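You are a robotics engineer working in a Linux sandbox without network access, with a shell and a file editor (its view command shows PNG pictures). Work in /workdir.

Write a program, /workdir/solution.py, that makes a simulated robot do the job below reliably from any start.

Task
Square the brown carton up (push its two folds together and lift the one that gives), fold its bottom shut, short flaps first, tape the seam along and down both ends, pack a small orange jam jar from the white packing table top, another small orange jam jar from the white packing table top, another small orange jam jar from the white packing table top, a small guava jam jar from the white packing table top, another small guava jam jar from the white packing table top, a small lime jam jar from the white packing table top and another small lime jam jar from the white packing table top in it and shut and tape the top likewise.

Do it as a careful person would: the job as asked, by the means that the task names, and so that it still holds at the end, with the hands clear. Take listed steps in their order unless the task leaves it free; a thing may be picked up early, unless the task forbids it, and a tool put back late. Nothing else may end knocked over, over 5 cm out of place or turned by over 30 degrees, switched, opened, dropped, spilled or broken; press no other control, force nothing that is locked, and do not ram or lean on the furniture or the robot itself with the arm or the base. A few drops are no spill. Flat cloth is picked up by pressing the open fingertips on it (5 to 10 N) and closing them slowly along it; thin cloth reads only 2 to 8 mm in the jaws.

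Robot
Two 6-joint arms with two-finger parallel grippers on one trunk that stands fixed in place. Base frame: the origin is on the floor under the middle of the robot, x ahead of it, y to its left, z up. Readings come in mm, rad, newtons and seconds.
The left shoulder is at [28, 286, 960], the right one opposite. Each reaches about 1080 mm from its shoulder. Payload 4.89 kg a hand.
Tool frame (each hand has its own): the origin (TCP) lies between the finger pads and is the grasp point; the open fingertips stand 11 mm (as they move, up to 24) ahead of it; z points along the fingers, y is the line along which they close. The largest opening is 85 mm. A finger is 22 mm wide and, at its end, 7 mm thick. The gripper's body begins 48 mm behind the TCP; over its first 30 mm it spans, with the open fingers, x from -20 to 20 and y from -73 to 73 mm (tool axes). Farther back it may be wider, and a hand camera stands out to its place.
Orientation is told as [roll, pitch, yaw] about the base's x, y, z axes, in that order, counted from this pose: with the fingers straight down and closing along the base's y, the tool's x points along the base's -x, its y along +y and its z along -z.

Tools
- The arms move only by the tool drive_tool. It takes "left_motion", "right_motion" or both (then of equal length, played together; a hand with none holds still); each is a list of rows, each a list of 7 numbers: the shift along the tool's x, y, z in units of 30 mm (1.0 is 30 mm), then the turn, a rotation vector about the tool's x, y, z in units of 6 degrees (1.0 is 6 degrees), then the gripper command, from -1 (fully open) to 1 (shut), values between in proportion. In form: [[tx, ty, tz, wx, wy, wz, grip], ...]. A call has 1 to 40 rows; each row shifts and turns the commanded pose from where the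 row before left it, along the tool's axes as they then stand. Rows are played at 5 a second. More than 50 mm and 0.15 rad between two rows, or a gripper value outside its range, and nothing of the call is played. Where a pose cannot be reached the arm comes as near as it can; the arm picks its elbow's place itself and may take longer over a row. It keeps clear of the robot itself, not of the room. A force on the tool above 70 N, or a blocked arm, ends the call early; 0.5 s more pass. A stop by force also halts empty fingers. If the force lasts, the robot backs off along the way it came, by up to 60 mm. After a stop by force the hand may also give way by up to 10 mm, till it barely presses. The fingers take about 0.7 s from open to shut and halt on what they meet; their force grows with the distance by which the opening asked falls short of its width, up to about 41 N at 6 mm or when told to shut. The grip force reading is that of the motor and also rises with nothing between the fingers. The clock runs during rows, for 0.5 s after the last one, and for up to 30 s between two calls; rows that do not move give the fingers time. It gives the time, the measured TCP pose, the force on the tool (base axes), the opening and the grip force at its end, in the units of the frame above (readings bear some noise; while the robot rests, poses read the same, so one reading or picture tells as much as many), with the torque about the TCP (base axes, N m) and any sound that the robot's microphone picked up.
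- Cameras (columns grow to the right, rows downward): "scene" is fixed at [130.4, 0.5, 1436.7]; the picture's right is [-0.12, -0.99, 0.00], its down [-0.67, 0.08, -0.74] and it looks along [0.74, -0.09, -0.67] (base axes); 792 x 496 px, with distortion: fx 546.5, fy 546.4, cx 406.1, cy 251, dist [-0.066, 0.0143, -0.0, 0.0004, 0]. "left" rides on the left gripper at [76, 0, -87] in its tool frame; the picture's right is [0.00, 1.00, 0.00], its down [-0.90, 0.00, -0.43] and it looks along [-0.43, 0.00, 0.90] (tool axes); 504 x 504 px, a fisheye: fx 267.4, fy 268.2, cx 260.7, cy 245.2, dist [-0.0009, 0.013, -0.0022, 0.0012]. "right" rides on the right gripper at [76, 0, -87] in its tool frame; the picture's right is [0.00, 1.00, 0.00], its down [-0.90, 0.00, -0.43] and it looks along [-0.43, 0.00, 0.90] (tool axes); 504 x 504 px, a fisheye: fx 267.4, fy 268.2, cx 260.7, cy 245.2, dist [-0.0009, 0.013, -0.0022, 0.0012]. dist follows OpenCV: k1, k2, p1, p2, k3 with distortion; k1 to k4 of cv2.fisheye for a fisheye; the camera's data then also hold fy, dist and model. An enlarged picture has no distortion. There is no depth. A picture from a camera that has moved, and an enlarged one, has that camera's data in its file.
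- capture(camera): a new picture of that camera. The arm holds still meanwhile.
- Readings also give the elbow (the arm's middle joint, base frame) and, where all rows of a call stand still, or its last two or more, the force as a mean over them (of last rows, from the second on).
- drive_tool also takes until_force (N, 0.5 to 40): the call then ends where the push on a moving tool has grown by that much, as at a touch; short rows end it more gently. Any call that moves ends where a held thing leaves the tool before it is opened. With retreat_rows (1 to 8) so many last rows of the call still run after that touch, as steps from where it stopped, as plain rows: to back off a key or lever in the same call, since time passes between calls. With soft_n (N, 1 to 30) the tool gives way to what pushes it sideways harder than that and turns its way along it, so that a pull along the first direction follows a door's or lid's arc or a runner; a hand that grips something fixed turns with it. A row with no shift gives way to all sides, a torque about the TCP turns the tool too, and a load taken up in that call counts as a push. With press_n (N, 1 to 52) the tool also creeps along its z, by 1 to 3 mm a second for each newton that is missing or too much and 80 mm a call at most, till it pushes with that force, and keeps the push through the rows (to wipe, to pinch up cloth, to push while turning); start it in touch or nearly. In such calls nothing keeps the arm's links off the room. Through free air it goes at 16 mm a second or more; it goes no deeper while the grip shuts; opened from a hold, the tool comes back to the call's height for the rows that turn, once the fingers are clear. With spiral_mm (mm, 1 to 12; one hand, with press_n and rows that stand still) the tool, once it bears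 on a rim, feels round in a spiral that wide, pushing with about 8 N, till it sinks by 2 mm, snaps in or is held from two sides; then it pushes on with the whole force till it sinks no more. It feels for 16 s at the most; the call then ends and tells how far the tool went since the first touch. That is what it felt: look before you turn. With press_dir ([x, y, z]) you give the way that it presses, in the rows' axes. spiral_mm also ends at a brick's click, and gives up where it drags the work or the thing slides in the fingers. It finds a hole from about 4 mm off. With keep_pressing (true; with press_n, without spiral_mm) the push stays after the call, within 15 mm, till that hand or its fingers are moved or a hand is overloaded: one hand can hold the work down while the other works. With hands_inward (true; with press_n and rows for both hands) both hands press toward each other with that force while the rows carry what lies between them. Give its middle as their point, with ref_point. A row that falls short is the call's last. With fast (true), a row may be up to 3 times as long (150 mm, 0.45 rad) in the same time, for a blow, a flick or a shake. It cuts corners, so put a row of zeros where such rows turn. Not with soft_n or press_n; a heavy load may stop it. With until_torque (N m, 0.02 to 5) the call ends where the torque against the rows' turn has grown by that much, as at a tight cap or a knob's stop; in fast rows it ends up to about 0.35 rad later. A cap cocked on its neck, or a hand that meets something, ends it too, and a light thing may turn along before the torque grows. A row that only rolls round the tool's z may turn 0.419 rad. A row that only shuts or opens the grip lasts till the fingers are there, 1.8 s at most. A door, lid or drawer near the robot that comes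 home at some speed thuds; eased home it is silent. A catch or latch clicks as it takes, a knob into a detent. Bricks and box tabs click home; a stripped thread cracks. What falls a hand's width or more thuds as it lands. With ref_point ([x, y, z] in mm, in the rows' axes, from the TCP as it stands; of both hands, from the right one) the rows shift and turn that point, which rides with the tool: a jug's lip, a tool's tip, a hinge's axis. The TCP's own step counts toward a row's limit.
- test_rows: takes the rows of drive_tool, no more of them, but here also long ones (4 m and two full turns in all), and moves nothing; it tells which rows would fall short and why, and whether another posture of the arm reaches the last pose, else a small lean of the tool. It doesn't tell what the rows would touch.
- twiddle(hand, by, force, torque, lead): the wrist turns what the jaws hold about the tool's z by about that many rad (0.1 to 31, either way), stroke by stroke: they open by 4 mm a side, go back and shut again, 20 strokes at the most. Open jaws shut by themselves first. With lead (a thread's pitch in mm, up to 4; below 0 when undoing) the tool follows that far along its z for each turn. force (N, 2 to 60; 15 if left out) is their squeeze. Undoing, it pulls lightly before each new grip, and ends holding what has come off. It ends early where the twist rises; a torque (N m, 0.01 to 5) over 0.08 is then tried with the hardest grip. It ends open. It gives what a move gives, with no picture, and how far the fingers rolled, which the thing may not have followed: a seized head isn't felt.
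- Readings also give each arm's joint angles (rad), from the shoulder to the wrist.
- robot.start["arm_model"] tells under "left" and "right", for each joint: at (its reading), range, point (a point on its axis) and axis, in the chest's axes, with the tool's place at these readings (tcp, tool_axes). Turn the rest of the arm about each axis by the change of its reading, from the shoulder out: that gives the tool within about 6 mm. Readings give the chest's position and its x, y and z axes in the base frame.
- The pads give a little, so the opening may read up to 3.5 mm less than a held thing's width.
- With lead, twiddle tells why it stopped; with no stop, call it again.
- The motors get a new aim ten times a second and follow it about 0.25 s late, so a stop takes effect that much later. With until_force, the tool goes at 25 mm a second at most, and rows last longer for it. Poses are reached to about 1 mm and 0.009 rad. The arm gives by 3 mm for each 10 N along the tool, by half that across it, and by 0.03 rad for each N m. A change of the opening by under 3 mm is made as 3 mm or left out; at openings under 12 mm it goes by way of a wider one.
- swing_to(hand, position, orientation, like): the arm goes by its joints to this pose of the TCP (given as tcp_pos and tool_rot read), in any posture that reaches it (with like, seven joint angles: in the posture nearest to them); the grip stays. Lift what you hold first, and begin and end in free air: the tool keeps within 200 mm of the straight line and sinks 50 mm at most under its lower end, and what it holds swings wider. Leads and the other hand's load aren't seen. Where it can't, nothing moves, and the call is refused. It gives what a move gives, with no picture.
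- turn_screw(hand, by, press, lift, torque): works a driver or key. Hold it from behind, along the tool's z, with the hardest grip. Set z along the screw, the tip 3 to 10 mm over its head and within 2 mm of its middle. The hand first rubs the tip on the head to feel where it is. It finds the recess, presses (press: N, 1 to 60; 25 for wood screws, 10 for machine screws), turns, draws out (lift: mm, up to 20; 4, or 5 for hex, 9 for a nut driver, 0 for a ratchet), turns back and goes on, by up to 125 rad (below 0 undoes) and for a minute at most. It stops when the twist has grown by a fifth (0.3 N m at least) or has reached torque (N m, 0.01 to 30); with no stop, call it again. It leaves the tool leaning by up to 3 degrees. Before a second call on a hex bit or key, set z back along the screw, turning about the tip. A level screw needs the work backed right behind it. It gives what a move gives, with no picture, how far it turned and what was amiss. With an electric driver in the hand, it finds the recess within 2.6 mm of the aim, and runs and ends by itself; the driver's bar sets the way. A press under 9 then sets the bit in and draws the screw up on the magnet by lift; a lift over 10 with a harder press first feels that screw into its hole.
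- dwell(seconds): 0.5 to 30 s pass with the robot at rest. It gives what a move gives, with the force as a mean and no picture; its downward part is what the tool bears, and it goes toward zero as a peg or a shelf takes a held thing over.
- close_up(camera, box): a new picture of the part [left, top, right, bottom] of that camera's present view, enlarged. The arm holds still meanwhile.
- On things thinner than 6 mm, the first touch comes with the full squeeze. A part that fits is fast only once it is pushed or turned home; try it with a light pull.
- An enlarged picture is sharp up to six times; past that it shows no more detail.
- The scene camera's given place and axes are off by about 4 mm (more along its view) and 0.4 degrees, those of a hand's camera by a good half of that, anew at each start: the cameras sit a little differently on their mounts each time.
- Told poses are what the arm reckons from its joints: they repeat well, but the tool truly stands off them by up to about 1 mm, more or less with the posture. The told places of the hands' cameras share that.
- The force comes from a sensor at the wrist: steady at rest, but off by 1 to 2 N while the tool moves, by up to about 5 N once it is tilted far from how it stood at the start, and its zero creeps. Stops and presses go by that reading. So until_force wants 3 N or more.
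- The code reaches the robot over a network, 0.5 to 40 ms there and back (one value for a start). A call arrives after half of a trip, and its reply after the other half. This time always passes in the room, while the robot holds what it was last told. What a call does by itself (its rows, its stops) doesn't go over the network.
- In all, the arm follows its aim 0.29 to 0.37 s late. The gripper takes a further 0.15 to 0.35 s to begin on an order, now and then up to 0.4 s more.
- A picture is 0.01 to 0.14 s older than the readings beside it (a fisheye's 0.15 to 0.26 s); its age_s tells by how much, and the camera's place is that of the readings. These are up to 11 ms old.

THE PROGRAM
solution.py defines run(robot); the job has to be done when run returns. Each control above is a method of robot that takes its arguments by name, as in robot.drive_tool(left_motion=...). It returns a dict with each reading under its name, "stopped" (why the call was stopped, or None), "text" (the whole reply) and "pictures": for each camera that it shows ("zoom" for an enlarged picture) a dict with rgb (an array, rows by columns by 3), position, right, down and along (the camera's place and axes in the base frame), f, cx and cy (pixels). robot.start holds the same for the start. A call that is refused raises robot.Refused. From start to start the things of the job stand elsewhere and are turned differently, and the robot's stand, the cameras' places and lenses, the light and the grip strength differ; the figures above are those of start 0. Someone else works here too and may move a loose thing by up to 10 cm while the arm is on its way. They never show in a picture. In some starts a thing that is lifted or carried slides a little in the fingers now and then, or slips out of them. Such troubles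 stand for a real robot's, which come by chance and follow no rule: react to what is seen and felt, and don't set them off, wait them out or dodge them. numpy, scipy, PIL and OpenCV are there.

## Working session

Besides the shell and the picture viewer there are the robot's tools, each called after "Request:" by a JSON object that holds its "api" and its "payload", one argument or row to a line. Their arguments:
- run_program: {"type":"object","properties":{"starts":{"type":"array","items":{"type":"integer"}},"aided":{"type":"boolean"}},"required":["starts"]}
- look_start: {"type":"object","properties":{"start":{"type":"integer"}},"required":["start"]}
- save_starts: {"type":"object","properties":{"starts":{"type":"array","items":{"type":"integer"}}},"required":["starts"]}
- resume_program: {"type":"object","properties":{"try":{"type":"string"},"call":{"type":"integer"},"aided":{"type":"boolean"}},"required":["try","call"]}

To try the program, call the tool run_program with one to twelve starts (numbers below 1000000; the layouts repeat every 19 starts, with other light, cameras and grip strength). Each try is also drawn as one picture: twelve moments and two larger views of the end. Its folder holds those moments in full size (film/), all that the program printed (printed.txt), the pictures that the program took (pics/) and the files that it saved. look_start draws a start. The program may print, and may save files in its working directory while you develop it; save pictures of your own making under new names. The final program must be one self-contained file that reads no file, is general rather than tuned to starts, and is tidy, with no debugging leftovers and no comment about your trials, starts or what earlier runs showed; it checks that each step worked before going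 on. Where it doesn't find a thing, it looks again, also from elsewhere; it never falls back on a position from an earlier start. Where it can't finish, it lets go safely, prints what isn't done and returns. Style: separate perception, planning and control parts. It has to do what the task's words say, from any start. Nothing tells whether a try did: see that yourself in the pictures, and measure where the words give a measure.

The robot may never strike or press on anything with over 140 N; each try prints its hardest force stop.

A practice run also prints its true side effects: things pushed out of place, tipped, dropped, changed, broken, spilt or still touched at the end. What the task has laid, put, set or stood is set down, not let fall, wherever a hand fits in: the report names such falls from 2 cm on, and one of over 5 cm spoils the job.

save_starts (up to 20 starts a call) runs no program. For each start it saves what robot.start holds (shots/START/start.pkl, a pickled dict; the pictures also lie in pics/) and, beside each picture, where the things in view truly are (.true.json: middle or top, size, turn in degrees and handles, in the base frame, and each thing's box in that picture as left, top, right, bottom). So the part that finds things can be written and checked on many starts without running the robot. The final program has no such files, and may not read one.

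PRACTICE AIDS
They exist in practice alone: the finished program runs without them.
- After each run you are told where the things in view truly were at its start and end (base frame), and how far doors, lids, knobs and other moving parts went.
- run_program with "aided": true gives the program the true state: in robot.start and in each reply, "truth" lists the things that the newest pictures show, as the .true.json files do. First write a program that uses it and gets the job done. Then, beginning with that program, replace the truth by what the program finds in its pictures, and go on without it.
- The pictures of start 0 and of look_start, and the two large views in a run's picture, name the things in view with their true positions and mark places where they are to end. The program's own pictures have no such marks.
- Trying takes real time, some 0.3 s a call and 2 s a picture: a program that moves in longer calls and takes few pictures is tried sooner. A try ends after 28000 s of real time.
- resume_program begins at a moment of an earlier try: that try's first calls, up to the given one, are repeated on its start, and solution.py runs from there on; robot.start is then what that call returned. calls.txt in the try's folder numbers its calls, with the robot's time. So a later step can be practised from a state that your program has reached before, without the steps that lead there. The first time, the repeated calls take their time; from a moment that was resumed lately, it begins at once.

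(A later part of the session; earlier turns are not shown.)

Request:
{"api": "run_program", "payload": {
  "starts": [57,58,61,62,64,65,68,70,73,75],
  "aided": false
}}

```text
start 57: the program ran to its end; ended at 852 s after 485 calls; force stops 0; side effects: none; picture: runs/057_start57/film.png
truly, at the start (base frame, mm): brown carton middle [684.0, 128.0, 742.0], turned -40.0 degrees; small orange jam jar middle [928.0, -201.0, 766.0], turned -45.0 degrees; brown carton inside top [660.0, 100.0, 813.0], turned -40.0 degrees; small orange jam jar middle [832.0, -143.0, 766.0], turned -57.0 degrees; small orange jam jar middle [889.0, -78.0, 766.0], turned -40.0 degrees; small guava jam jar middle [978.0, -139.0, 766.0], turned -61.0 degrees; small guava jam jar middle [930.0, -31.0, 766.0], turned -41.0 degrees; small lime jam jar middle [1035.0, -64.0, 766.0], turned -23.0 degrees; small lime jam jar middle [1004.0, 11.0, 766.0], turned -51.0 degrees; brown carton left wall middle [657.0, 151.0, 748.0], turned to 2.0 degrees (shut 90.0, open 0.0); brown carton left top flap middle [705.0, 208.0, 748.0], turned to 0.0 degrees (shut 90.0, open 0.0); brown carton left bottom flap middle [609.0, 93.0, 748.0], turned to 0.0 degrees (shut 90.0, open 0.0); brown carton front top flap middle [734.0, 189.0, 742.0], turned to 0.0 degrees (shut 90.0, open 0.0); red tape gun middle [563.0, 305.0, 769.0], turned 50.0 degrees; brown carton front bottom flap middle [634.0, 68.0, 742.0], turned to 0.0 degrees (shut 90.0, open 0.0); brown carton back wall middle [792.0, 39.0, 751.0], turned to 178.0 degrees (shut 90.0, open 0.0)
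truly, at the end (base frame, mm): brown carton middle [698.0, 44.0, 785.0], turned -130.0 degrees; brown carton left top flap middle [688.0, 146.0, 824.0], turned to 90.0 degrees (shut 90.0, open 0.0); brown carton right top flap middle [599.0, 35.0, 824.0], turned to 90.0 degrees (shut 90.0, open 0.0); brown carton right wall middle [576.0, 8.0, 785.0], turned to 90.8 degrees (shut 90.0, open 0.0); brown carton left wall middle [711.0, 173.0, 785.0], turned to 90.8 degrees (shut 90.0, open 0.0); brown carton front top flap middle [671.0, 67.0, 828.0], turned to 90.3 degrees (shut 90.0, open 0.0); brown carton back top flap middle [616.0, 114.0, 828.0], turned to 90.3 degrees (shut 90.0, open 0.0); brown carton back wall middle [589.0, 137.0, 785.0], turned to 89.2 degrees (shut 90.0, open 0.0); carton leaflet middle [1031.0, 190.0, 873.0], turned -47.0 degrees; red tape gun middle [568.0, 310.0, 769.0], turned 51.0 degrees
truly, parts that move: brown carton left wall turns from 90 (shut) to 0 (open) degrees: 2 at the start, 2 to 135 on the way, 90.8 at the end; brown carton left top flap turns from 90 (shut) to 0 (open) degrees: 0 at the start, -98 to 103.4 on the way, 90 at the end; brown carton left bottom flap turns from 90 (shut) to 0 (open) degrees: 0 at the start, -2.6 to 104 on the way, 89.7 at the end; brown carton front top flap turns from 90 (shut) to 0 (open) degrees: 0 at the start, -98.1 to 90.3 on the way, 90.3 at the end; brown carton front bottom flap turns from 90 (shut) to 0 (open) degrees: 0 at the start, 0 to 90.3 on the way, 90 at the end; brown carton back wall turns from 90 (shut) to 0 (open) degrees: 178 at the start, 45 to 178 on the way, 89.2 at the end; brown carton right bottom flap turns from 90 (shut) to 0 (open) degrees: -0 at the start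, -0 to 102.7 on the way, 89.7 at the end; brown carton back bottom flap turns from 90 (shut) to 0 (open) degrees: 0 at the start, 0 to 91.2 on the way, 90 at the end
Trying again, as the right hand has lost what it held.
Trying again, as the right hand has lost what it held.
The carton is packed and taped.

start 58: the program ran to its end; ended at 748 s after 401 calls; force stops 0; side effects: none; picture: runs/057_start58/film.png
truly, at the start (base frame, mm): brown carton middle [574.0, -68.0, 742.0], turned -48.0 degrees; small orange jam jar middle [798.0, -370.0, 766.0], turned -30.0 degrees; brown carton inside top [546.0, -93.0, 813.0], turned -48.0 degrees; small orange jam jar middle [709.0, -311.0, 766.0], turned -63.0 degrees; small orange jam jar middle [779.0, -281.0, 766.0], turned -32.0 degrees; small guava jam jar middle [841.0, -212.0, 766.0], turned -48.0 degrees; small guava jam jar middle [868.0, -296.0, 766.0], turned -60.0 degrees; small lime jam jar middle [880.0, -147.0, 766.0], turned -53.0 degrees; small lime jam jar middle [937.0, -223.0, 766.0], turned -14.0 degrees; red tape gun middle [453.0, 115.0, 769.0], turned 47.0 degrees; brown carton left top flap middle [605.0, 9.0, 748.0], turned to 0.0 degrees (shut 90.0, open 0.0); brown carton left wall middle [550.0, -42.0, 748.0], turned to 2.0 degrees (shut 90.0, open 0.0); brown carton front top flap middle [632.0, -15.0, 742.0], turned to 0.0 degrees (shut 90.0, open 0.0); brown carton left bottom flap middle [495.0, -92.0, 748.0], turned to 0.0 degrees (shut 90.0, open 0.0); brown carton front bottom flap middle [515.0, -121.0, 742.0], turned to 0.0 degrees (shut 90.0, open 0.0); ice pop mould middle [968.0, -402.0, 942.0], turned -41.0 degrees
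truly, at the end (base frame, mm): brown carton middle [611.0, -121.0, 785.0], turned -130.0 degrees; brown carton left top flap middle [601.0, -20.0, 824.0], turned to 90.0 degrees (shut 90.0, open 0.0); brown carton right top flap middle [510.0, -130.0, 824.0], turned to 90.0 degrees (shut 90.0, open 0.0); brown carton right wall middle [487.0, -157.0, 785.0], turned to 90.1 degrees (shut 90.0, open 0.0); brown carton left wall middle [624.0, 7.0, 785.0], turned to 90.1 degrees (shut 90.0, open 0.0); brown carton front top flap middle [583.0, -98.0, 828.0], turned to 90.3 degrees (shut 90.0, open 0.0); brown carton back top flap middle [528.0, -51.0, 828.0], turned to 90.3 degrees (shut 90.0, open 0.0); carton leaflet middle [905.0, 30.0, 873.0], turned -45.0 degrees; brown carton back wall middle [501.0, -28.0, 785.0], turned to 89.9 degrees (shut 90.0, open 0.0); brown carton front bottom flap middle [583.0, -98.0, 742.0], turned to 90.0 degrees (shut 90.0, open 0.0); red tape gun middle [457.0, 123.0, 769.0], turned 48.0 degrees
truly, parts that move: brown carton left top flap turns from 90 (shut) to 0 (open) degrees: 0 at the start, -97.8 to 102.9 on the way, 90 at the end; brown carton left wall turns from 90 (shut) to 0 (open) degrees: 2 at the start, 2 to 135 on the way, 90.1 at the end; brown carton front top flap turns from 90 (shut) to 0 (open) degrees: 0 at the start, -97.1 to 90.3 on the way, 90.3 at the end; brown carton left bottom flap turns from 90 (shut) to 0 (open) degrees: 0 at the start, -1.3 to 103.1 on the way, 89.7 at the end; brown carton front bottom flap turns from 90 (shut) to 0 (open) degrees: 0 at the start, 0 to 90.2 on the way, 90 at the end; brown carton back bottom flap turns from 90 (shut) to 0 (open) degrees: 0 at the start, 0 to 91.2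 on the way, 90 at the end; brown carton right bottom flap turns from 90 (shut) to 0 (open) degrees: -0 at the start, -0 to 103.3 on the way, 89.7 at the end; brown carton right wall turns from 90 (shut) to 0 (open) degrees: 2 at the start, 2 to 135 on the way, 90.1 at the end
Trying again, as the right hand has lost what it held.
The carton is packed and taped.

start 61: the program ran to its end; ended at 820 s after 440 calls; force stops 0; side effects: none; picture: runs/057_start61/film.png
truly, at the start (base frame, mm): small orange jam jar middle [824.0, -186.0, 766.0], turned -58.0 degrees; brown carton inside top [553.0, 61.0, 813.0], turned -52.0 degrees; small orange jam jar middle [741.0, -134.0, 766.0], turned -46.0 degrees; small orange jam jar middle [813.0, -80.0, 766.0], turned -45.0 degrees; small guava jam jar middle [902.0, -135.0, 766.0], turned -66.0 degrees; small guava jam jar middle [843.0, -13.0, 766.0], turned -56.0 degrees; small lime jam jar middle [841.0, 101.0, 766.0], turned -45.0 degrees; small lime jam jar middle [989.0, -58.0, 766.0], turned -52.0 degrees; brown carton left top flap middle [619.0, 158.0, 748.0], turned to 0.0 degrees (shut 90.0, open 0.0); red tape gun middle [488.0, 293.0, 769.0], turned 49.0 degrees; brown carton front top flap middle [644.0, 133.0, 742.0], turned to 0.0 degrees (shut 90.0, open 0.0); brown carton left wall middle [560.0, 112.0, 748.0], turned to 2.0 degrees (shut 90.0, open 0.0); ice pop mould middle [1003.0, -226.0, 942.0], turned -41.0 degrees; carton leaflet middle [939.0, 209.0, 873.0], turned -45.0 degrees; brown carton right bottom flap middle [631.0, -100.0, 744.0], turned to -0.0 degrees (shut 90.0, open 0.0); brown carton back bottom flap middle [606.0, -74.0, 751.0], turned to 0.0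 degrees (shut 90.0, open 0.0)
truly, at the end (base frame, mm): brown carton middle [645.0, 59.0, 785.0], turned -120.0 degrees; brown carton left top flap middle [618.0, 156.0, 824.0], turned to 89.9 degrees (shut 90.0, open 0.0); brown carton right top flap middle [548.0, 33.0, 824.0], turned to 89.9 degrees (shut 90.0, open 0.0); brown carton right wall middle [530.0, 2.0, 785.0], turned to 90.2 degrees (shut 90.0, open 0.0); brown carton left wall middle [636.0, 187.0, 785.0], turned to 90.2 degrees (shut 90.0, open 0.0); brown carton front top flap middle [614.0, 76.0, 828.0], turned to 90.1 degrees (shut 90.0, open 0.0); brown carton back top flap middle [552.0, 113.0, 828.0], turned to 90.3 degrees (shut 90.0, open 0.0); brown carton back wall middle [521.0, 131.0, 785.0], turned to 89.8 degrees (shut 90.0, open 0.0); carton leaflet middle [939.0, 209.0, 873.0], turned -45.0 degrees; red tape gun middle [495.0, 303.0, 769.0], turned 50.0 degrees
truly, parts that move: brown carton left top flap turns from 90 (shut) to 0 (open) degrees: 0 at the start, -97.6 to 102.1 on the way, 89.9 at the end; brown carton front top flap turns from 90 (shut) to 0 (open) degrees: 0 at the start, -96.1 to 90.1 on the way, 90.1 at the end; brown carton left wall turns from 90 (shut) to 0 (open) degrees: 2 at the start, 2 to 135 on the way, 90.2 at the end; brown carton right bottom flap turns from 90 (shut) to 0 (open) degrees: -0 at the start, -0 to 102.4 on the way, 89.7 at the end; brown carton back bottom flap turns from 90 (shut) to 0 (open) degrees: 0 at the start, 0 to 91.2 on the way, 90 at the end; brown carton left bottom flap turns from 90 (shut) to 0 (open) degrees: 0 at the start, -3 to 104 on the way, 89.7 at the end; brown carton back wall turns from 90 (shut) to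 0 (open) degrees: 178 at the start, 45 to 178 on the way, 89.8 at the end; brown carton back top flap turns from 90 (shut) to 0 (open) degrees: 0 at the start, -97 to 91.1 on the way, 90.3 at the end
The carton is packed and taped.

start 62: the program ran to its end; ended at 831 s after 445 calls; force stops 0; side effects: none; picture: runs/057_start62/film.png
truly, at the start (base frame, mm): brown carton middle [585.0, 152.0, 742.0], turned -22.0 degrees; small orange jam jar middle [807.0, -137.0, 766.0], turned -57.0 degrees; brown carton inside top [571.0, 118.0, 813.0], turned -22.0 degrees; small orange jam jar middle [673.0, -82.0, 766.0], turned -61.0 degrees; small orange jam jar middle [776.0, -71.0, 766.0], turned -47.0 degrees; small guava jam jar middle [834.0, -14.0, 766.0], turned -49.0 degrees; small guava jam jar middle [858.0, -87.0, 766.0], turned -56.0 degrees; small lime jam jar middle [964.0, -6.0, 766.0], turned -32.0 degrees; small lime jam jar middle [878.0, 40.0, 766.0], turned -64.0 degrees; carton leaflet middle [891.0, 279.0, 873.0], turned -42.0 degrees; brown carton left top flap middle [580.0, 235.0, 748.0], turned to 0.0 degrees (shut 90.0, open 0.0); brown carton front top flap middle [614.0, 225.0, 742.0], turned to 0.0 degrees (shut 90.0, open 0.0); red tape gun middle [444.0, 323.0, 769.0], turned 51.0 degrees; brown carton back top flap middle [744.0, 173.0, 751.0], turned to 0.0 degrees (shut 90.0, open 0.0); ice pop mould middle [968.0, -190.0, 942.0], turned -41.0 degrees; brown carton left wall middle [552.0, 165.0, 748.0], turned to 2.0 degrees (shut 90.0, open 0.0)
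truly, at the end (base frame, mm): brown carton middle [624.0, 109.0, 785.0], turned -120.0 degrees; brown carton left top flap middle [596.0, 207.0, 824.0], turned to 90.0 degrees (shut 90.0, open 0.0); brown carton right top flap middle [527.0, 83.0, 824.0], turned to 90.0 degrees (shut 90.0, open 0.0); brown carton left wall middle [614.0, 238.0, 785.0], turned to 90.5 degrees (shut 90.0, open 0.0); brown carton right wall middle [509.0, 52.0, 785.0], turned to 90.5 degrees (shut 90.0, open 0.0); brown carton front top flap middle [593.0, 126.0, 828.0], turned to 90.3 degrees (shut 90.0, open 0.0); brown carton back top flap middle [530.0, 163.0, 828.0], turned to 90.3 degrees (shut 90.0, open 0.0); carton leaflet middle [891.0, 279.0, 873.0], turned -42.0 degrees; brown carton back wall middle [499.0, 181.0, 785.0], turned to 89.5 degrees (shut 90.0, open 0.0); red tape gun middle [449.0, 329.0, 769.0], turned 51.0 degrees
truly, parts that move: brown carton left top flap turns from 90 (shut) to 0 (open) degrees: 0 at the start, -98.1 to 103.5 on the way, 90 at the end; brown carton front top flap turns from 90 (shut) to 0 (open) degrees: 0 at the start, -95.9 to 90.3 on the way, 90.3 at the end; brown carton back top flap turns from 90 (shut) to 0 (open) degrees: 0 at the start, -96.7 to 91.1 on the way, 90.3 at the end; brown carton left wall turns from 90 (shut) to 0 (open) degrees: 2 at the start, 2 to 135 on the way, 90.5 at the end; brown carton left bottom flap turns from 90 (shut) to 0 (open) degrees: 0 at the start, -0.8 to 103 on the way, 89.7 at the end; brown carton back bottom flap turns from 90 (shut) to 0 (open) degrees: 0 at the start, 0 to 91.2 on the way, 90 at the end; brown carton right bottom flap turns from 90 (shut) to 0 (open) degrees: -0 at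 the start, -0 to 102.7 on the way, 89.8 at the end; brown carton back wall turns from 90 (shut) to 0 (open) degrees: 178 at the start, 45 to 178 on the way, 89.5 at the end
The carton is packed and taped.

start 64: the program ran to its end; ended at 108 s after 54 calls; force stops 0; side effects: none; picture: runs/057_start64/film.png
truly, at the start (base frame, mm): brown carton middle [636.0, 291.0, 742.0], turned -57.0 degrees; small orange jam jar middle [693.0, -36.0, 766.0], turned -81.0 degrees; brown carton inside top [606.0, 270.0, 813.0], turned -57.0 degrees; small orange jam jar middle [774.0, -90.0, 766.0], turned -75.0 degrees; small orange jam jar middle [749.0, 41.0, 766.0], turned -35.0 degrees; small guava jam jar middle [859.0, -32.0, 766.0], turned -60.0 degrees; small guava jam jar middle [826.0, 72.0, 766.0], turned -39.0 degrees; small lime jam jar middle [905.0, 134.0, 766.0], turned -55.0 degrees; small lime jam jar middle [913.0, 20.0, 766.0], turned -10.0 degrees; brown carton left top flap middle [680.0, 361.0, 748.0], turned to 0.0 degrees (shut 90.0, open 0.0); brown carton left wall middle [617.0, 320.0, 748.0], turned to 2.0 degrees (shut 90.0, open 0.0); brown carton front top flap middle [702.0, 334.0, 742.0], turned to 0.0 degrees (shut 90.0, open 0.0); red tape gun middle [451.0, 400.0, 769.0], turned 51.0 degrees; brown carton left bottom flap middle [555.0, 279.0, 748.0], turned to 0.0 degrees (shut 90.0, open 0.0); carton leaflet middle [895.0, 360.0, 873.0], turned -47.0 degrees; brown carton front bottom flap middle [571.0, 247.0, 742.0], turned to 0.0 degrees (shut 90.0, open 0.0)
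truly, at the end (base frame, mm): brown carton middle [608.0, 287.0, 742.0], turned -74.0 degrees; small orange jam jar middle [693.0, -36.0, 766.0], turned -81.0 degrees; brown carton inside top [572.0, 276.0, 813.0], turned -74.0 degrees; small orange jam jar middle [774.0, -90.0, 766.0], turned -75.0 degrees; small orange jam jar middle [749.0, 41.0, 766.0], turned -35.0 degrees; small guava jam jar middle [859.0, -32.0, 766.0], turned -60.0 degrees; small guava jam jar middle [826.0, 72.0, 766.0], turned -39.0 degrees; small lime jam jar middle [905.0, 134.0, 766.0], turned -55.0 degrees; small lime jam jar middle [913.0, 20.0, 766.0], turned -10.0 degrees; brown carton right bottom flap middle [585.0, 98.0, 744.0], turned to -0.1 degrees (shut 90.0, open 0.0); brown carton back bottom flap middle [571.0, 130.0, 750.0], turned to 0.5 degrees (shut 90.0, open 0.0); brown carton right wall middle [657.0, 119.0, 744.0], turned to 2.0 degrees (shut 90.0, open 0.0); brown carton back wall middle [647.0, 152.0, 751.0], turned to 178.0 degrees (shut 90.0, open 0.0); brown carton front bottom flap middle [532.0, 264.0, 742.0], turned to 0.0 degrees (shut 90.0, open 0.0); brown carton right top flap middle [729.0, 140.0, 744.0], turned to -0.0 degrees (shut 90.0, open 0.0); brown carton left bottom flap middle [526.0, 299.0, 748.0], turned to 0.0 degrees (shut 90.0, open 0.0)
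truly, parts that move: brown carton left top flap turns from 90 (shut) to 0 (open) degrees: 0 at the start, 0 to 0 on the way, 0 at the end; brown carton left wall turns from 90 (shut) to 0 (open) degrees: 2 at the start, 2 to 2 on the way, 2 at the end; brown carton front top flap turns from 90 (shut) to 0 (open) degrees: 0 at the start, 0 to 0 on the way, 0 at the end; brown carton left bottom flap turns from 90 (shut) to 0 (open) degrees: 0 at the start, 0 to 0 on the way, 0 at the end; brown carton front bottom flap turns from 90 (shut) to 0 (open) degrees: 0 at the start, 0 to 0 on the way, 0 at the end; brown carton back top flap turns from 90 (shut) to 0 (open) degrees: 0 at the start, 0 to 0 on the way, 0 at the end; brown carton back bottom flap turns from 90 (shut) to 0 (open) degrees: 0 at the start, 0 to 0.5 on the way, 0.5 at the end; brown carton back wall turns from 90 (shut) to 0 (open) degrees: 178 at the start, 178 to 178 on the way, 178 at the end
Trying again, as there is no room to square the carton.
Trying again, as there is no room to square the carton.
Trying again, as there is no room to square the carton.
Trying again, as there is no room to square the carton.
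Given up, as there is no room to square the carton. Not done: square the carton up; stand the carton bottom up; fold the bottom shut and tape it; turn the carton over; open the top flaps; pack jar 1 (orange); pack jar 2 (orange); pack jar 3 (orange); pack jar 4 (guava); pack jar 5 (guava); pack jar 6 (lime); pack jar 7 (lime); fold the top shut and tape it; leave the tape gun in its place.

start 65: the program ran to its end; ended at 576 s after 203 calls; force stops 0; side effects: none; picture: runs/057_start65/film.png
truly, at the start (base frame, mm): brown carton middle [390.0, -235.0, 742.0], turned -90.0 degrees; small orange jam jar middle [278.0, -543.0, 766.0], turned -101.0 degrees; brown carton inside top [353.0, -235.0, 813.0], turned -90.0 degrees; small orange jam jar middle [317.0, -618.0, 766.0], turned -90.0 degrees; small orange jam jar middle [356.0, -543.0, 766.0], turned -79.0 degrees; small guava jam jar middle [434.0, -543.0, 766.0], turned -90.0 degrees; small guava jam jar middle [395.0, -618.0, 766.0], turned -101.0 degrees; small lime jam jar middle [512.0, -543.0, 766.0], turned -101.0 degrees; small lime jam jar middle [473.0, -618.0, 766.0], turned -79.0 degrees; ice pop mould middle [400.0, -769.0, 942.0], turned -86.0 degrees; ice pop mould middle [485.0, -803.0, 942.0], turned -96.0 degrees; ice pop mould middle [400.0, -837.0, 942.0], turned -93.0 degrees; red tape gun middle [414.0, -33.0, 769.0], turned 5.0 degrees; ice pop mould middle [485.0, -871.0, 942.0], turned -83.0 degrees; ice pop mould middle [400.0, -905.0, 942.0], turned -88.0 degrees; brown carton right top flap middle [465.0, -410.0, 744.0], turned to -0.0 degrees (shut 90.0, open 0.0)
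truly, at the end (base frame, mm): brown carton middle [483.0, -289.0, 854.0], turned 30.0 degrees; small orange jam jar middle [278.0, -543.0, 766.0], turned -101.0 degrees; brown carton inside top [447.0, -227.0, 891.0], turned 30.0 degrees; small orange jam jar middle [317.0, -618.0, 766.0], turned -90.0 degrees; small orange jam jar middle [356.0, -543.0, 766.0], turned -79.0 degrees; small guava jam jar middle [434.0, -543.0, 766.0], turned -90.0 degrees; small guava jam jar middle [395.0, -618.0, 766.0], turned -101.0 degrees; small lime jam jar middle [512.0, -543.0, 766.0], turned -101.0 degrees; small lime jam jar middle [473.0, -618.0, 766.0], turned -79.0 degrees; brown carton right bottom flap middle [509.0, -191.0, 895.0], turned to 86.9 degrees (shut 90.0, open 0.0); brown carton front bottom flap middle [469.0, -265.0, 920.0], turned to 51.0 degrees (shut 90.0, open 0.0); brown carton back bottom flap middle [426.0, -189.0, 919.0], turned to 51.6 degrees (shut 90.0, open 0.0); brown carton right wall middle [540.0, -174.0, 854.0], turned to 89.8 degrees (shut 90.0, open 0.0); brown carton left bottom flap middle [385.0, -262.0, 895.0], turned to 86.9 degrees (shut 90.0, open 0.0); brown carton back wall middle [412.0, -164.0, 854.0], turned to 90.2 degrees (shut 90.0, open 0.0); brown carton left wall middle [354.0, -280.0, 854.0], turned to 89.8 degrees (shut 90.0, open 0.0)
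truly, parts that move: brown carton right top flap turns from 90 (shut) to 0 (open) degrees: -0 at the start, -0 to -0 on the way, -0 at the end; brown carton back top flap turns from 90 (shut) to 0 (open) degrees: 0 at the start, 0 to 2.9 on the way, 2.9 at the end; brown carton back wall turns from 90 (shut) to 0 (open) degrees: 178 at the start, 45 to 178 on the way, 90.2 at the end; brown carton right wall turns from 90 (shut) to 0 (open) degrees: 2 at the start, 2 to 135 on the way, 89.8 at the end; brown carton left top flap turns from 90 (shut) to 0 (open) degrees: 0 at the start, 0 to 0 on the way, 0 at the end; brown carton front top flap turns from 90 (shut) to 0 (open) degrees: 0 at the start, 0 to 0 on the way, 0 at the end; brown carton left wall turns from 90 (shut) to 0 (open) degrees: 2 at the start, 2 to 135 on the way, 89.8 at the end; brown carton right bottom flap turns from 90 (shut) to 0 (open) degrees: -0 at the start, -0 to 102.9 on the way, 86.9 at the end
Trying again, as the packing table is not found.
Trying again, as the packing table is not found.
Trying again, as there is no room to take the gun.
Trying again, as there is no room to take the gun.
Trying again, as there is no room to take the gun.
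Trying again, as there is no room to take the gun.
Given up, as there is no room to take the gun. Not done: fold the bottom shut and tape it; turn the carton over; open the top flaps; pack jar 1 (orange); pack jar 2 (orange); pack jar 3 (orange); pack jar 4 (guava); pack jar 5 (guava); pack jar 6 (lime); pack jar 7 (lime); fold the top shut and tape it; leave the tape gun in its place.

start 68: the program ran to its end; ended at 822 s after 409 calls; force stops 0; side effects: none; picture: runs/057_start68/film.png
truly, at the start (base frame, mm): small orange jam jar middle [700.0, -124.0, 766.0], turned -35.0 degrees; brown carton inside top [462.0, 27.0, 813.0], turned -49.0 degrees; small orange jam jar middle [644.0, -193.0, 766.0], turned -29.0 degrees; small orange jam jar middle [719.0, -217.0, 766.0], turned -62.0 degrees; small guava jam jar middle [790.0, -165.0, 766.0], turned -61.0 degrees; small guava jam jar middle [766.0, -68.0, 766.0], turned -67.0 degrees; small lime jam jar middle [868.0, -77.0, 766.0], turned -35.0 degrees; small lime jam jar middle [817.0, -22.0, 766.0], turned -56.0 degrees; brown carton left top flap middle [524.0, 127.0, 748.0], turned to 0.0 degrees (shut 90.0, open 0.0); brown carton front top flap middle [550.0, 103.0, 742.0], turned to 0.0 degrees (shut 90.0, open 0.0); brown carton left wall middle [467.0, 78.0, 748.0], turned to 2.0 degrees (shut 90.0, open 0.0); brown carton back top flap middle [641.0, -4.0, 751.0], turned to 0.0 degrees (shut 90.0, open 0.0); brown carton left bottom flap middle [410.0, 29.0, 748.0], turned to 0.0 degrees (shut 90.0, open 0.0); carton leaflet middle [802.0, 194.0, 873.0], turned -44.0 degrees; ice pop mould middle [897.0, -261.0, 942.0], turned -41.0 degrees; red tape gun middle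 [386.0, 269.0, 769.0], turned 50.0 degrees
truly, at the end (base frame, mm): brown carton middle [537.0, 27.0, 785.0], turned -120.0 degrees; brown carton left top flap middle [510.0, 124.0, 824.0], turned to 90.0 degrees (shut 90.0, open 0.0); brown carton right top flap middle [440.0, 1.0, 824.0], turned to 90.0 degrees (shut 90.0, open 0.0); brown carton right wall middle [422.0, -30.0, 785.0], turned to 90.0 degrees (shut 90.0, open 0.0); brown carton left wall middle [528.0, 155.0, 785.0], turned to 90.0 degrees (shut 90.0, open 0.0); brown carton front top flap middle [506.0, 44.0, 828.0], turned to 90.0 degrees (shut 90.0, open 0.0); brown carton back top flap middle [444.0, 80.0, 828.0], turned to 90.3 degrees (shut 90.0, open 0.0); carton leaflet middle [802.0, 194.0, 873.0], turned -44.0 degrees; brown carton back wall middle [413.0, 98.0, 785.0], turned to 90.0 degrees (shut 90.0, open 0.0); red tape gun middle [391.0, 277.0, 769.0], turned 49.0 degrees
truly, parts that move: brown carton left top flap turns from 90 (shut) to 0 (open) degrees: 0 at the start, -97.6 to 102.5 on the way, 90 at the end; brown carton front top flap turns from 90 (shut) to 0 (open) degrees: 0 at the start, -96.1 to 90 on the way, 90 at the end; brown carton left wall turns from 90 (shut) to 0 (open) degrees: 2 at the start, 2 to 135 on the way, 90 at the end; brown carton back top flap turns from 90 (shut) to 0 (open) degrees: 0 at the start, -97.4 to 91.2 on the way, 90.3 at the end; brown carton left bottom flap turns from 90 (shut) to 0 (open) degrees: 0 at the start, -1.1 to 103.8 on the way, 89.7 at the end; brown carton right bottom flap turns from 90 (shut) to 0 (open) degrees: -0 at the start, -0 to 103.6 on the way, 89.7 at the end; brown carton back bottom flap turns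 from 90 (shut) to 0 (open) degrees: 0 at the start, 0 to 91.3 on the way, 90 at the end; brown carton back wall turns from 90 (shut) to 0 (open) degrees: 178 at the start, 45 to 178 on the way, 90 at the end
The carton is packed and taped.

start 70: the program ran to its end; ended at 1135 s after 577 calls; force stops 0; side effects: none; picture: runs/057_start70/film.png
truly, at the start (base frame, mm): brown carton middle [390.0, -285.0, 742.0], turned -90.0 degrees; small orange jam jar middle [278.0, -593.0, 766.0], turned -101.0 degrees; brown carton inside top [353.0, -285.0, 813.0], turned -90.0 degrees; small orange jam jar middle [317.0, -668.0, 766.0], turned -90.0 degrees; small orange jam jar middle [356.0, -593.0, 766.0], turned -79.0 degrees; small guava jam jar middle [395.0, -668.0, 766.0], turned -101.0 degrees; small guava jam jar middle [434.0, -593.0, 766.0], turned -90.0 degrees; small lime jam jar middle [512.0, -593.0, 766.0], turned -101.0 degrees; small lime jam jar middle [473.0, -668.0, 766.0], turned -79.0 degrees; ice pop mould middle [400.0, -887.0, 942.0], turned -93.0 degrees; ice pop mould middle [400.0, -955.0, 942.0], turned -88.0 degrees; ice pop mould middle [400.0, -819.0, 942.0], turned -86.0 degrees; ice pop mould middle [485.0, -921.0, 942.0], turned -83.0 degrees; ice pop mould middle [485.0, -853.0, 942.0], turned -96.0 degrees; red tape gun middle [414.0, -83.0, 769.0], turned 5.0 degrees; ice pop stand middle [440.0, -1125.0, 921.0], turned -90.0 degrees
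truly, at the end (base frame, mm): brown carton middle [498.0, -318.0, 785.0], turned -145.0 degrees; brown carton right top flap middle [398.0, -301.0, 824.0], turned to 89.9 degrees (shut 90.0, open 0.0); brown carton left top flap middle [515.0, -219.0, 824.0], turned to 89.9 degrees (shut 90.0, open 0.0); brown carton back top flap middle [435.0, -230.0, 828.0], turned to 90.3 degrees (shut 90.0, open 0.0); brown carton left wall middle [544.0, -198.0, 785.0], turned to 89.7 degrees (shut 90.0, open 0.0); brown carton right wall middle [369.0, -321.0, 785.0], turned to 89.7 degrees (shut 90.0, open 0.0); brown carton front top flap middle [477.0, -289.0, 828.0], turned to 90.1 degrees (shut 90.0, open 0.0); brown carton back wall middle [415.0, -201.0, 785.0], turned to 90.3 degrees (shut 90.0, open 0.0); red tape gun middle [421.0, -84.0, 769.0], turned 3.0 degrees; carton leaflet middle [699.0, -365.0, 873.0], turned -90.0 degrees
truly, parts that move: brown carton back top flap turns from 90 (shut) to 0 (open) degrees: 0 at the start, -95.7 to 91.2 on the way, 90.3 at the end; brown carton right top flap turns from 90 (shut) to 0 (open) degrees: -0 at the start, -98.8 to 102.6 on the way, 89.9 at the end; brown carton back wall turns from 90 (shut) to 0 (open) degrees: 178 at the start, 45 to 178 on the way, 90.3 at the end; brown carton right wall turns from 90 (shut) to 0 (open) degrees: 2 at the start, 2 to 90.4 on the way, 89.7 at the end; brown carton front top flap turns from 90 (shut) to 0 (open) degrees: 0 at the start, -97.2 to 90.1 on the way, 90.1 at the end; brown carton back bottom flap turns from 90 (shut) to 0 (open) degrees: 0 at the start, 0 to 91.2 on the way, 90 at the end; brown carton left top flap turns from 90 (shut) to 0 (open) degrees: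 0 at the start, -97.6 to 102.2 on the way, 89.9 at the end; brown carton left bottom flap turns from 90 (shut) to 0 (open) degrees: 0 at the start, -1.3 to 103.1 on the way, 89.7 at the end
Trying again, as the tape does not run from end to end.
Trying again, as the tape does not run from end to end.
Trying again, as the tape does not run from end to end.
The carton is packed and taped.

start 73: the program ran to its end; ended at 865 s after 433 calls; force stops 0; side effects: none; picture: runs/057_start73/film.png
truly, at the start (base frame, mm): brown carton middle [462.0, -244.0, 742.0], turned -99.0 degrees; small orange jam jar middle [406.0, -520.0, 766.0], turned -75.0 degrees; brown carton inside top [426.0, -238.0, 813.0], turned -99.0 degrees; small orange jam jar middle [322.0, -505.0, 766.0], turned -94.0 degrees; small orange jam jar middle [324.0, -619.0, 766.0], turned -74.0 degrees; small guava jam jar middle [492.0, -521.0, 766.0], turned -81.0 degrees; small guava jam jar middle [408.0, -627.0, 766.0], turned -122.0 degrees; small lime jam jar middle [521.0, -613.0, 766.0], turned -78.0 degrees; small lime jam jar middle [557.0, -541.0, 766.0], turned -95.0 degrees; ice pop mould middle [450.0, -905.0, 942.0], turned -88.0 degrees; ice pop mould middle [450.0, -837.0, 942.0], turned -93.0 degrees; ice pop mould middle [450.0, -769.0, 942.0], turned -86.0 degrees; ice pop mould middle [535.0, -871.0, 942.0], turned -83.0 degrees; ice pop mould middle [535.0, -803.0, 942.0], turned -96.0 degrees; ice pop stand middle [490.0, -1075.0, 921.0], turned -90.0 degrees; red tape gun middle [478.0, -30.0, 769.0], turned 6.0 degrees
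truly, at the end (base frame, mm): brown carton middle [487.0, -277.0, 785.0], turned -149.0 degrees; small lime jam jar middle [508.0, -226.0, 773.0], turned -78.0 degrees; brown carton left top flap middle [511.0, -178.0, 826.0], turned to 87.2 degrees (shut 90.0, open 0.0); brown carton front top flap middle [473.0, -254.0, 852.0], turned to 48.6 degrees (shut 90.0, open 0.0); brown carton back top flap middle [428.0, -177.0, 851.0], turned to 50.2 degrees (shut 90.0, open 0.0); brown carton left wall middle [542.0, -160.0, 785.0], turned to 90.5 degrees (shut 90.0, open 0.0); brown carton right top flap middle [390.0, -252.0, 826.0], turned to 87.1 degrees (shut 90.0, open 0.0); brown carton back wall middle [414.0, -153.0, 785.0], turned to 89.5 degrees (shut 90.0, open 0.0); red tape gun middle [400.0, -96.0, 769.0], turned 30.0 degrees; brown carton right wall middle [359.0, -270.0, 785.0], turned to 90.5 degrees (shut 90.0, open 0.0); carton leaflet middle [705.0, -365.0, 873.0], turned -89.0 degrees
truly, parts that move: brown carton back top flap turns from 90 (shut) to 0 (open) degrees: 0 at the start, -95.4 to 91.1 on the way, 50.2 at the end; brown carton back wall turns from 90 (shut) to 0 (open) degrees: 178 at the start, 45 to 178 on the way, 89.5 at the end; brown carton right wall turns from 90 (shut) to 0 (open) degrees: 2 at the start, 2 to 91.7 on the way, 90.5 at the end; brown carton back bottom flap turns from 90 (shut) to 0 (open) degrees: 0 at the start, 0 to 91.2 on the way, 90 at the end; brown carton front top flap turns from 90 (shut) to 0 (open) degrees: 0 at the start, -97 to 90 on the way, 48.6 at the end; brown carton left bottom flap turns from 90 (shut) to 0 (open) degrees: 0 at the start, -1.2 to 103.9 on the way, 89.7 at the end;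 brown carton front bottom flap turns from 90 (shut) to 0 (open) degrees: 0 at the start, 0 to 90.3 on the way, 90 at the end; brown carton left wall turns from 90 (shut) to 0 (open) degrees: 2 at the start, 2 to 135 on the way, 90.5 at the end
Trying again, as the left hand has lost what it held.
Trying again, as there is no room to take the gun.
Trying again, as there is no room to take the gun.
Trying again, as there is no room to take the gun.
Given up, as there is no room to take the gun. Not done: fold the top shut and tape it; leave the tape gun in its place.

start 75: the program ran to its end; ended at 843 s after 451 calls; force stops 0; side effects: none; picture: runs/057_start75/film.png
truly, at the start (base frame, mm): small orange jam jar middle [276.0, -532.0, 766.0], turned -81.0 degrees; brown carton inside top [355.0, -233.0, 813.0], turned -116.0 degrees; small orange jam jar middle [346.0, -533.0, 766.0], turned -91.0 degrees; small orange jam jar middle [284.0, -619.0, 766.0], turned -103.0 degrees; small guava jam jar middle [390.0, -612.0, 766.0], turned -122.0 degrees; small guava jam jar middle [438.0, -540.0, 766.0], turned -73.0 degrees; small lime jam jar middle [510.0, -626.0, 766.0], turned -76.0 degrees; small lime jam jar middle [494.0, -454.0, 766.0], turned -80.0 degrees; red tape gun middle [404.0, -28.0, 769.0], turned 5.0 degrees; brown carton left wall middle [404.0, -218.0, 748.0], turned to 2.0 degrees (shut 90.0, open 0.0); brown carton left bottom flap middle [336.0, -185.0, 748.0], turned to 0.0 degrees (shut 90.0, open 0.0); brown carton left top flap middle [471.0, -251.0, 748.0], turned to 0.0 degrees (shut 90.0, open 0.0); ice pop mould middle [400.0, -769.0, 942.0], turned -86.0 degrees; brown carton front bottom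 flap middle [317.0, -214.0, 742.0], turned to 0.0 degrees (shut 90.0, open 0.0); brown carton front top flap middle [459.0, -284.0, 742.0], turned to 0.0 degrees (shut 90.0, open 0.0); brown carton back top flap middle [397.0, -410.0, 751.0], turned to 0.0 degrees (shut 90.0, open 0.0)
truly, at the end (base frame, mm): brown carton middle [468.0, -259.0, 785.0], turned -136.0 degrees; brown carton right top flap middle [368.0, -256.0, 824.0], turned to 90.0 degrees (shut 90.0, open 0.0); brown carton left top flap middle [469.0, -156.0, 824.0], turned to 90.0 degrees (shut 90.0, open 0.0); brown carton back top flap middle [394.0, -179.0, 828.0], turned to 90.3 degrees (shut 90.0, open 0.0); brown carton left wall middle [495.0, -132.0, 785.0], turned to 90.8 degrees (shut 90.0, open 0.0); brown carton right wall middle [342.0, -280.0, 785.0], turned to 90.8 degrees (shut 90.0, open 0.0); brown carton front top flap middle [443.0, -233.0, 828.0], turned to 89.9 degrees (shut 90.0, open 0.0); brown carton back wall middle [369.0, -154.0, 785.0], turned to 89.2 degrees (shut 90.0, open 0.0); red tape gun middle [407.0, -33.0, 769.0], turned 5.0 degrees; carton leaflet middle [677.0, -352.0, 873.0], turned -86.0 degrees
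truly, parts that move: brown carton left wall turns from 90 (shut) to 0 (open) degrees: 2 at the start, 2 to 135 on the way, 90.8 at the end; brown carton left bottom flap turns from 90 (shut) to 0 (open) degrees: 0 at the start, -0.7 to 104.4 on the way, 89.7 at the end; brown carton left top flap turns from 90 (shut) to 0 (open) degrees: 0 at the start, -98.7 to 103 on the way, 90 at the end; brown carton front bottom flap turns from 90 (shut) to 0 (open) degrees: 0 at the start, 0 to 90.3 on the way, 90 at the end; brown carton front top flap turns from 90 (shut) to 0 (open) degrees: 0 at the start, -96.6 to 89.9 on the way, 89.9 at the end; brown carton back top flap turns from 90 (shut) to 0 (open) degrees: 0 at the start, -95.6 to 91 on the way, 90.3 at the end; brown carton right top flap turns from 90 (shut) to 0 (open) degrees: -0 at the start, -99.1 to 102.6 on the way, 90 at the end; brown carton back wall turns from 90 (shut) to 0 (open) degrees: 178 at the start, 45 to 178 on the way, 89.2 at the end
The carton is packed and taped.
```

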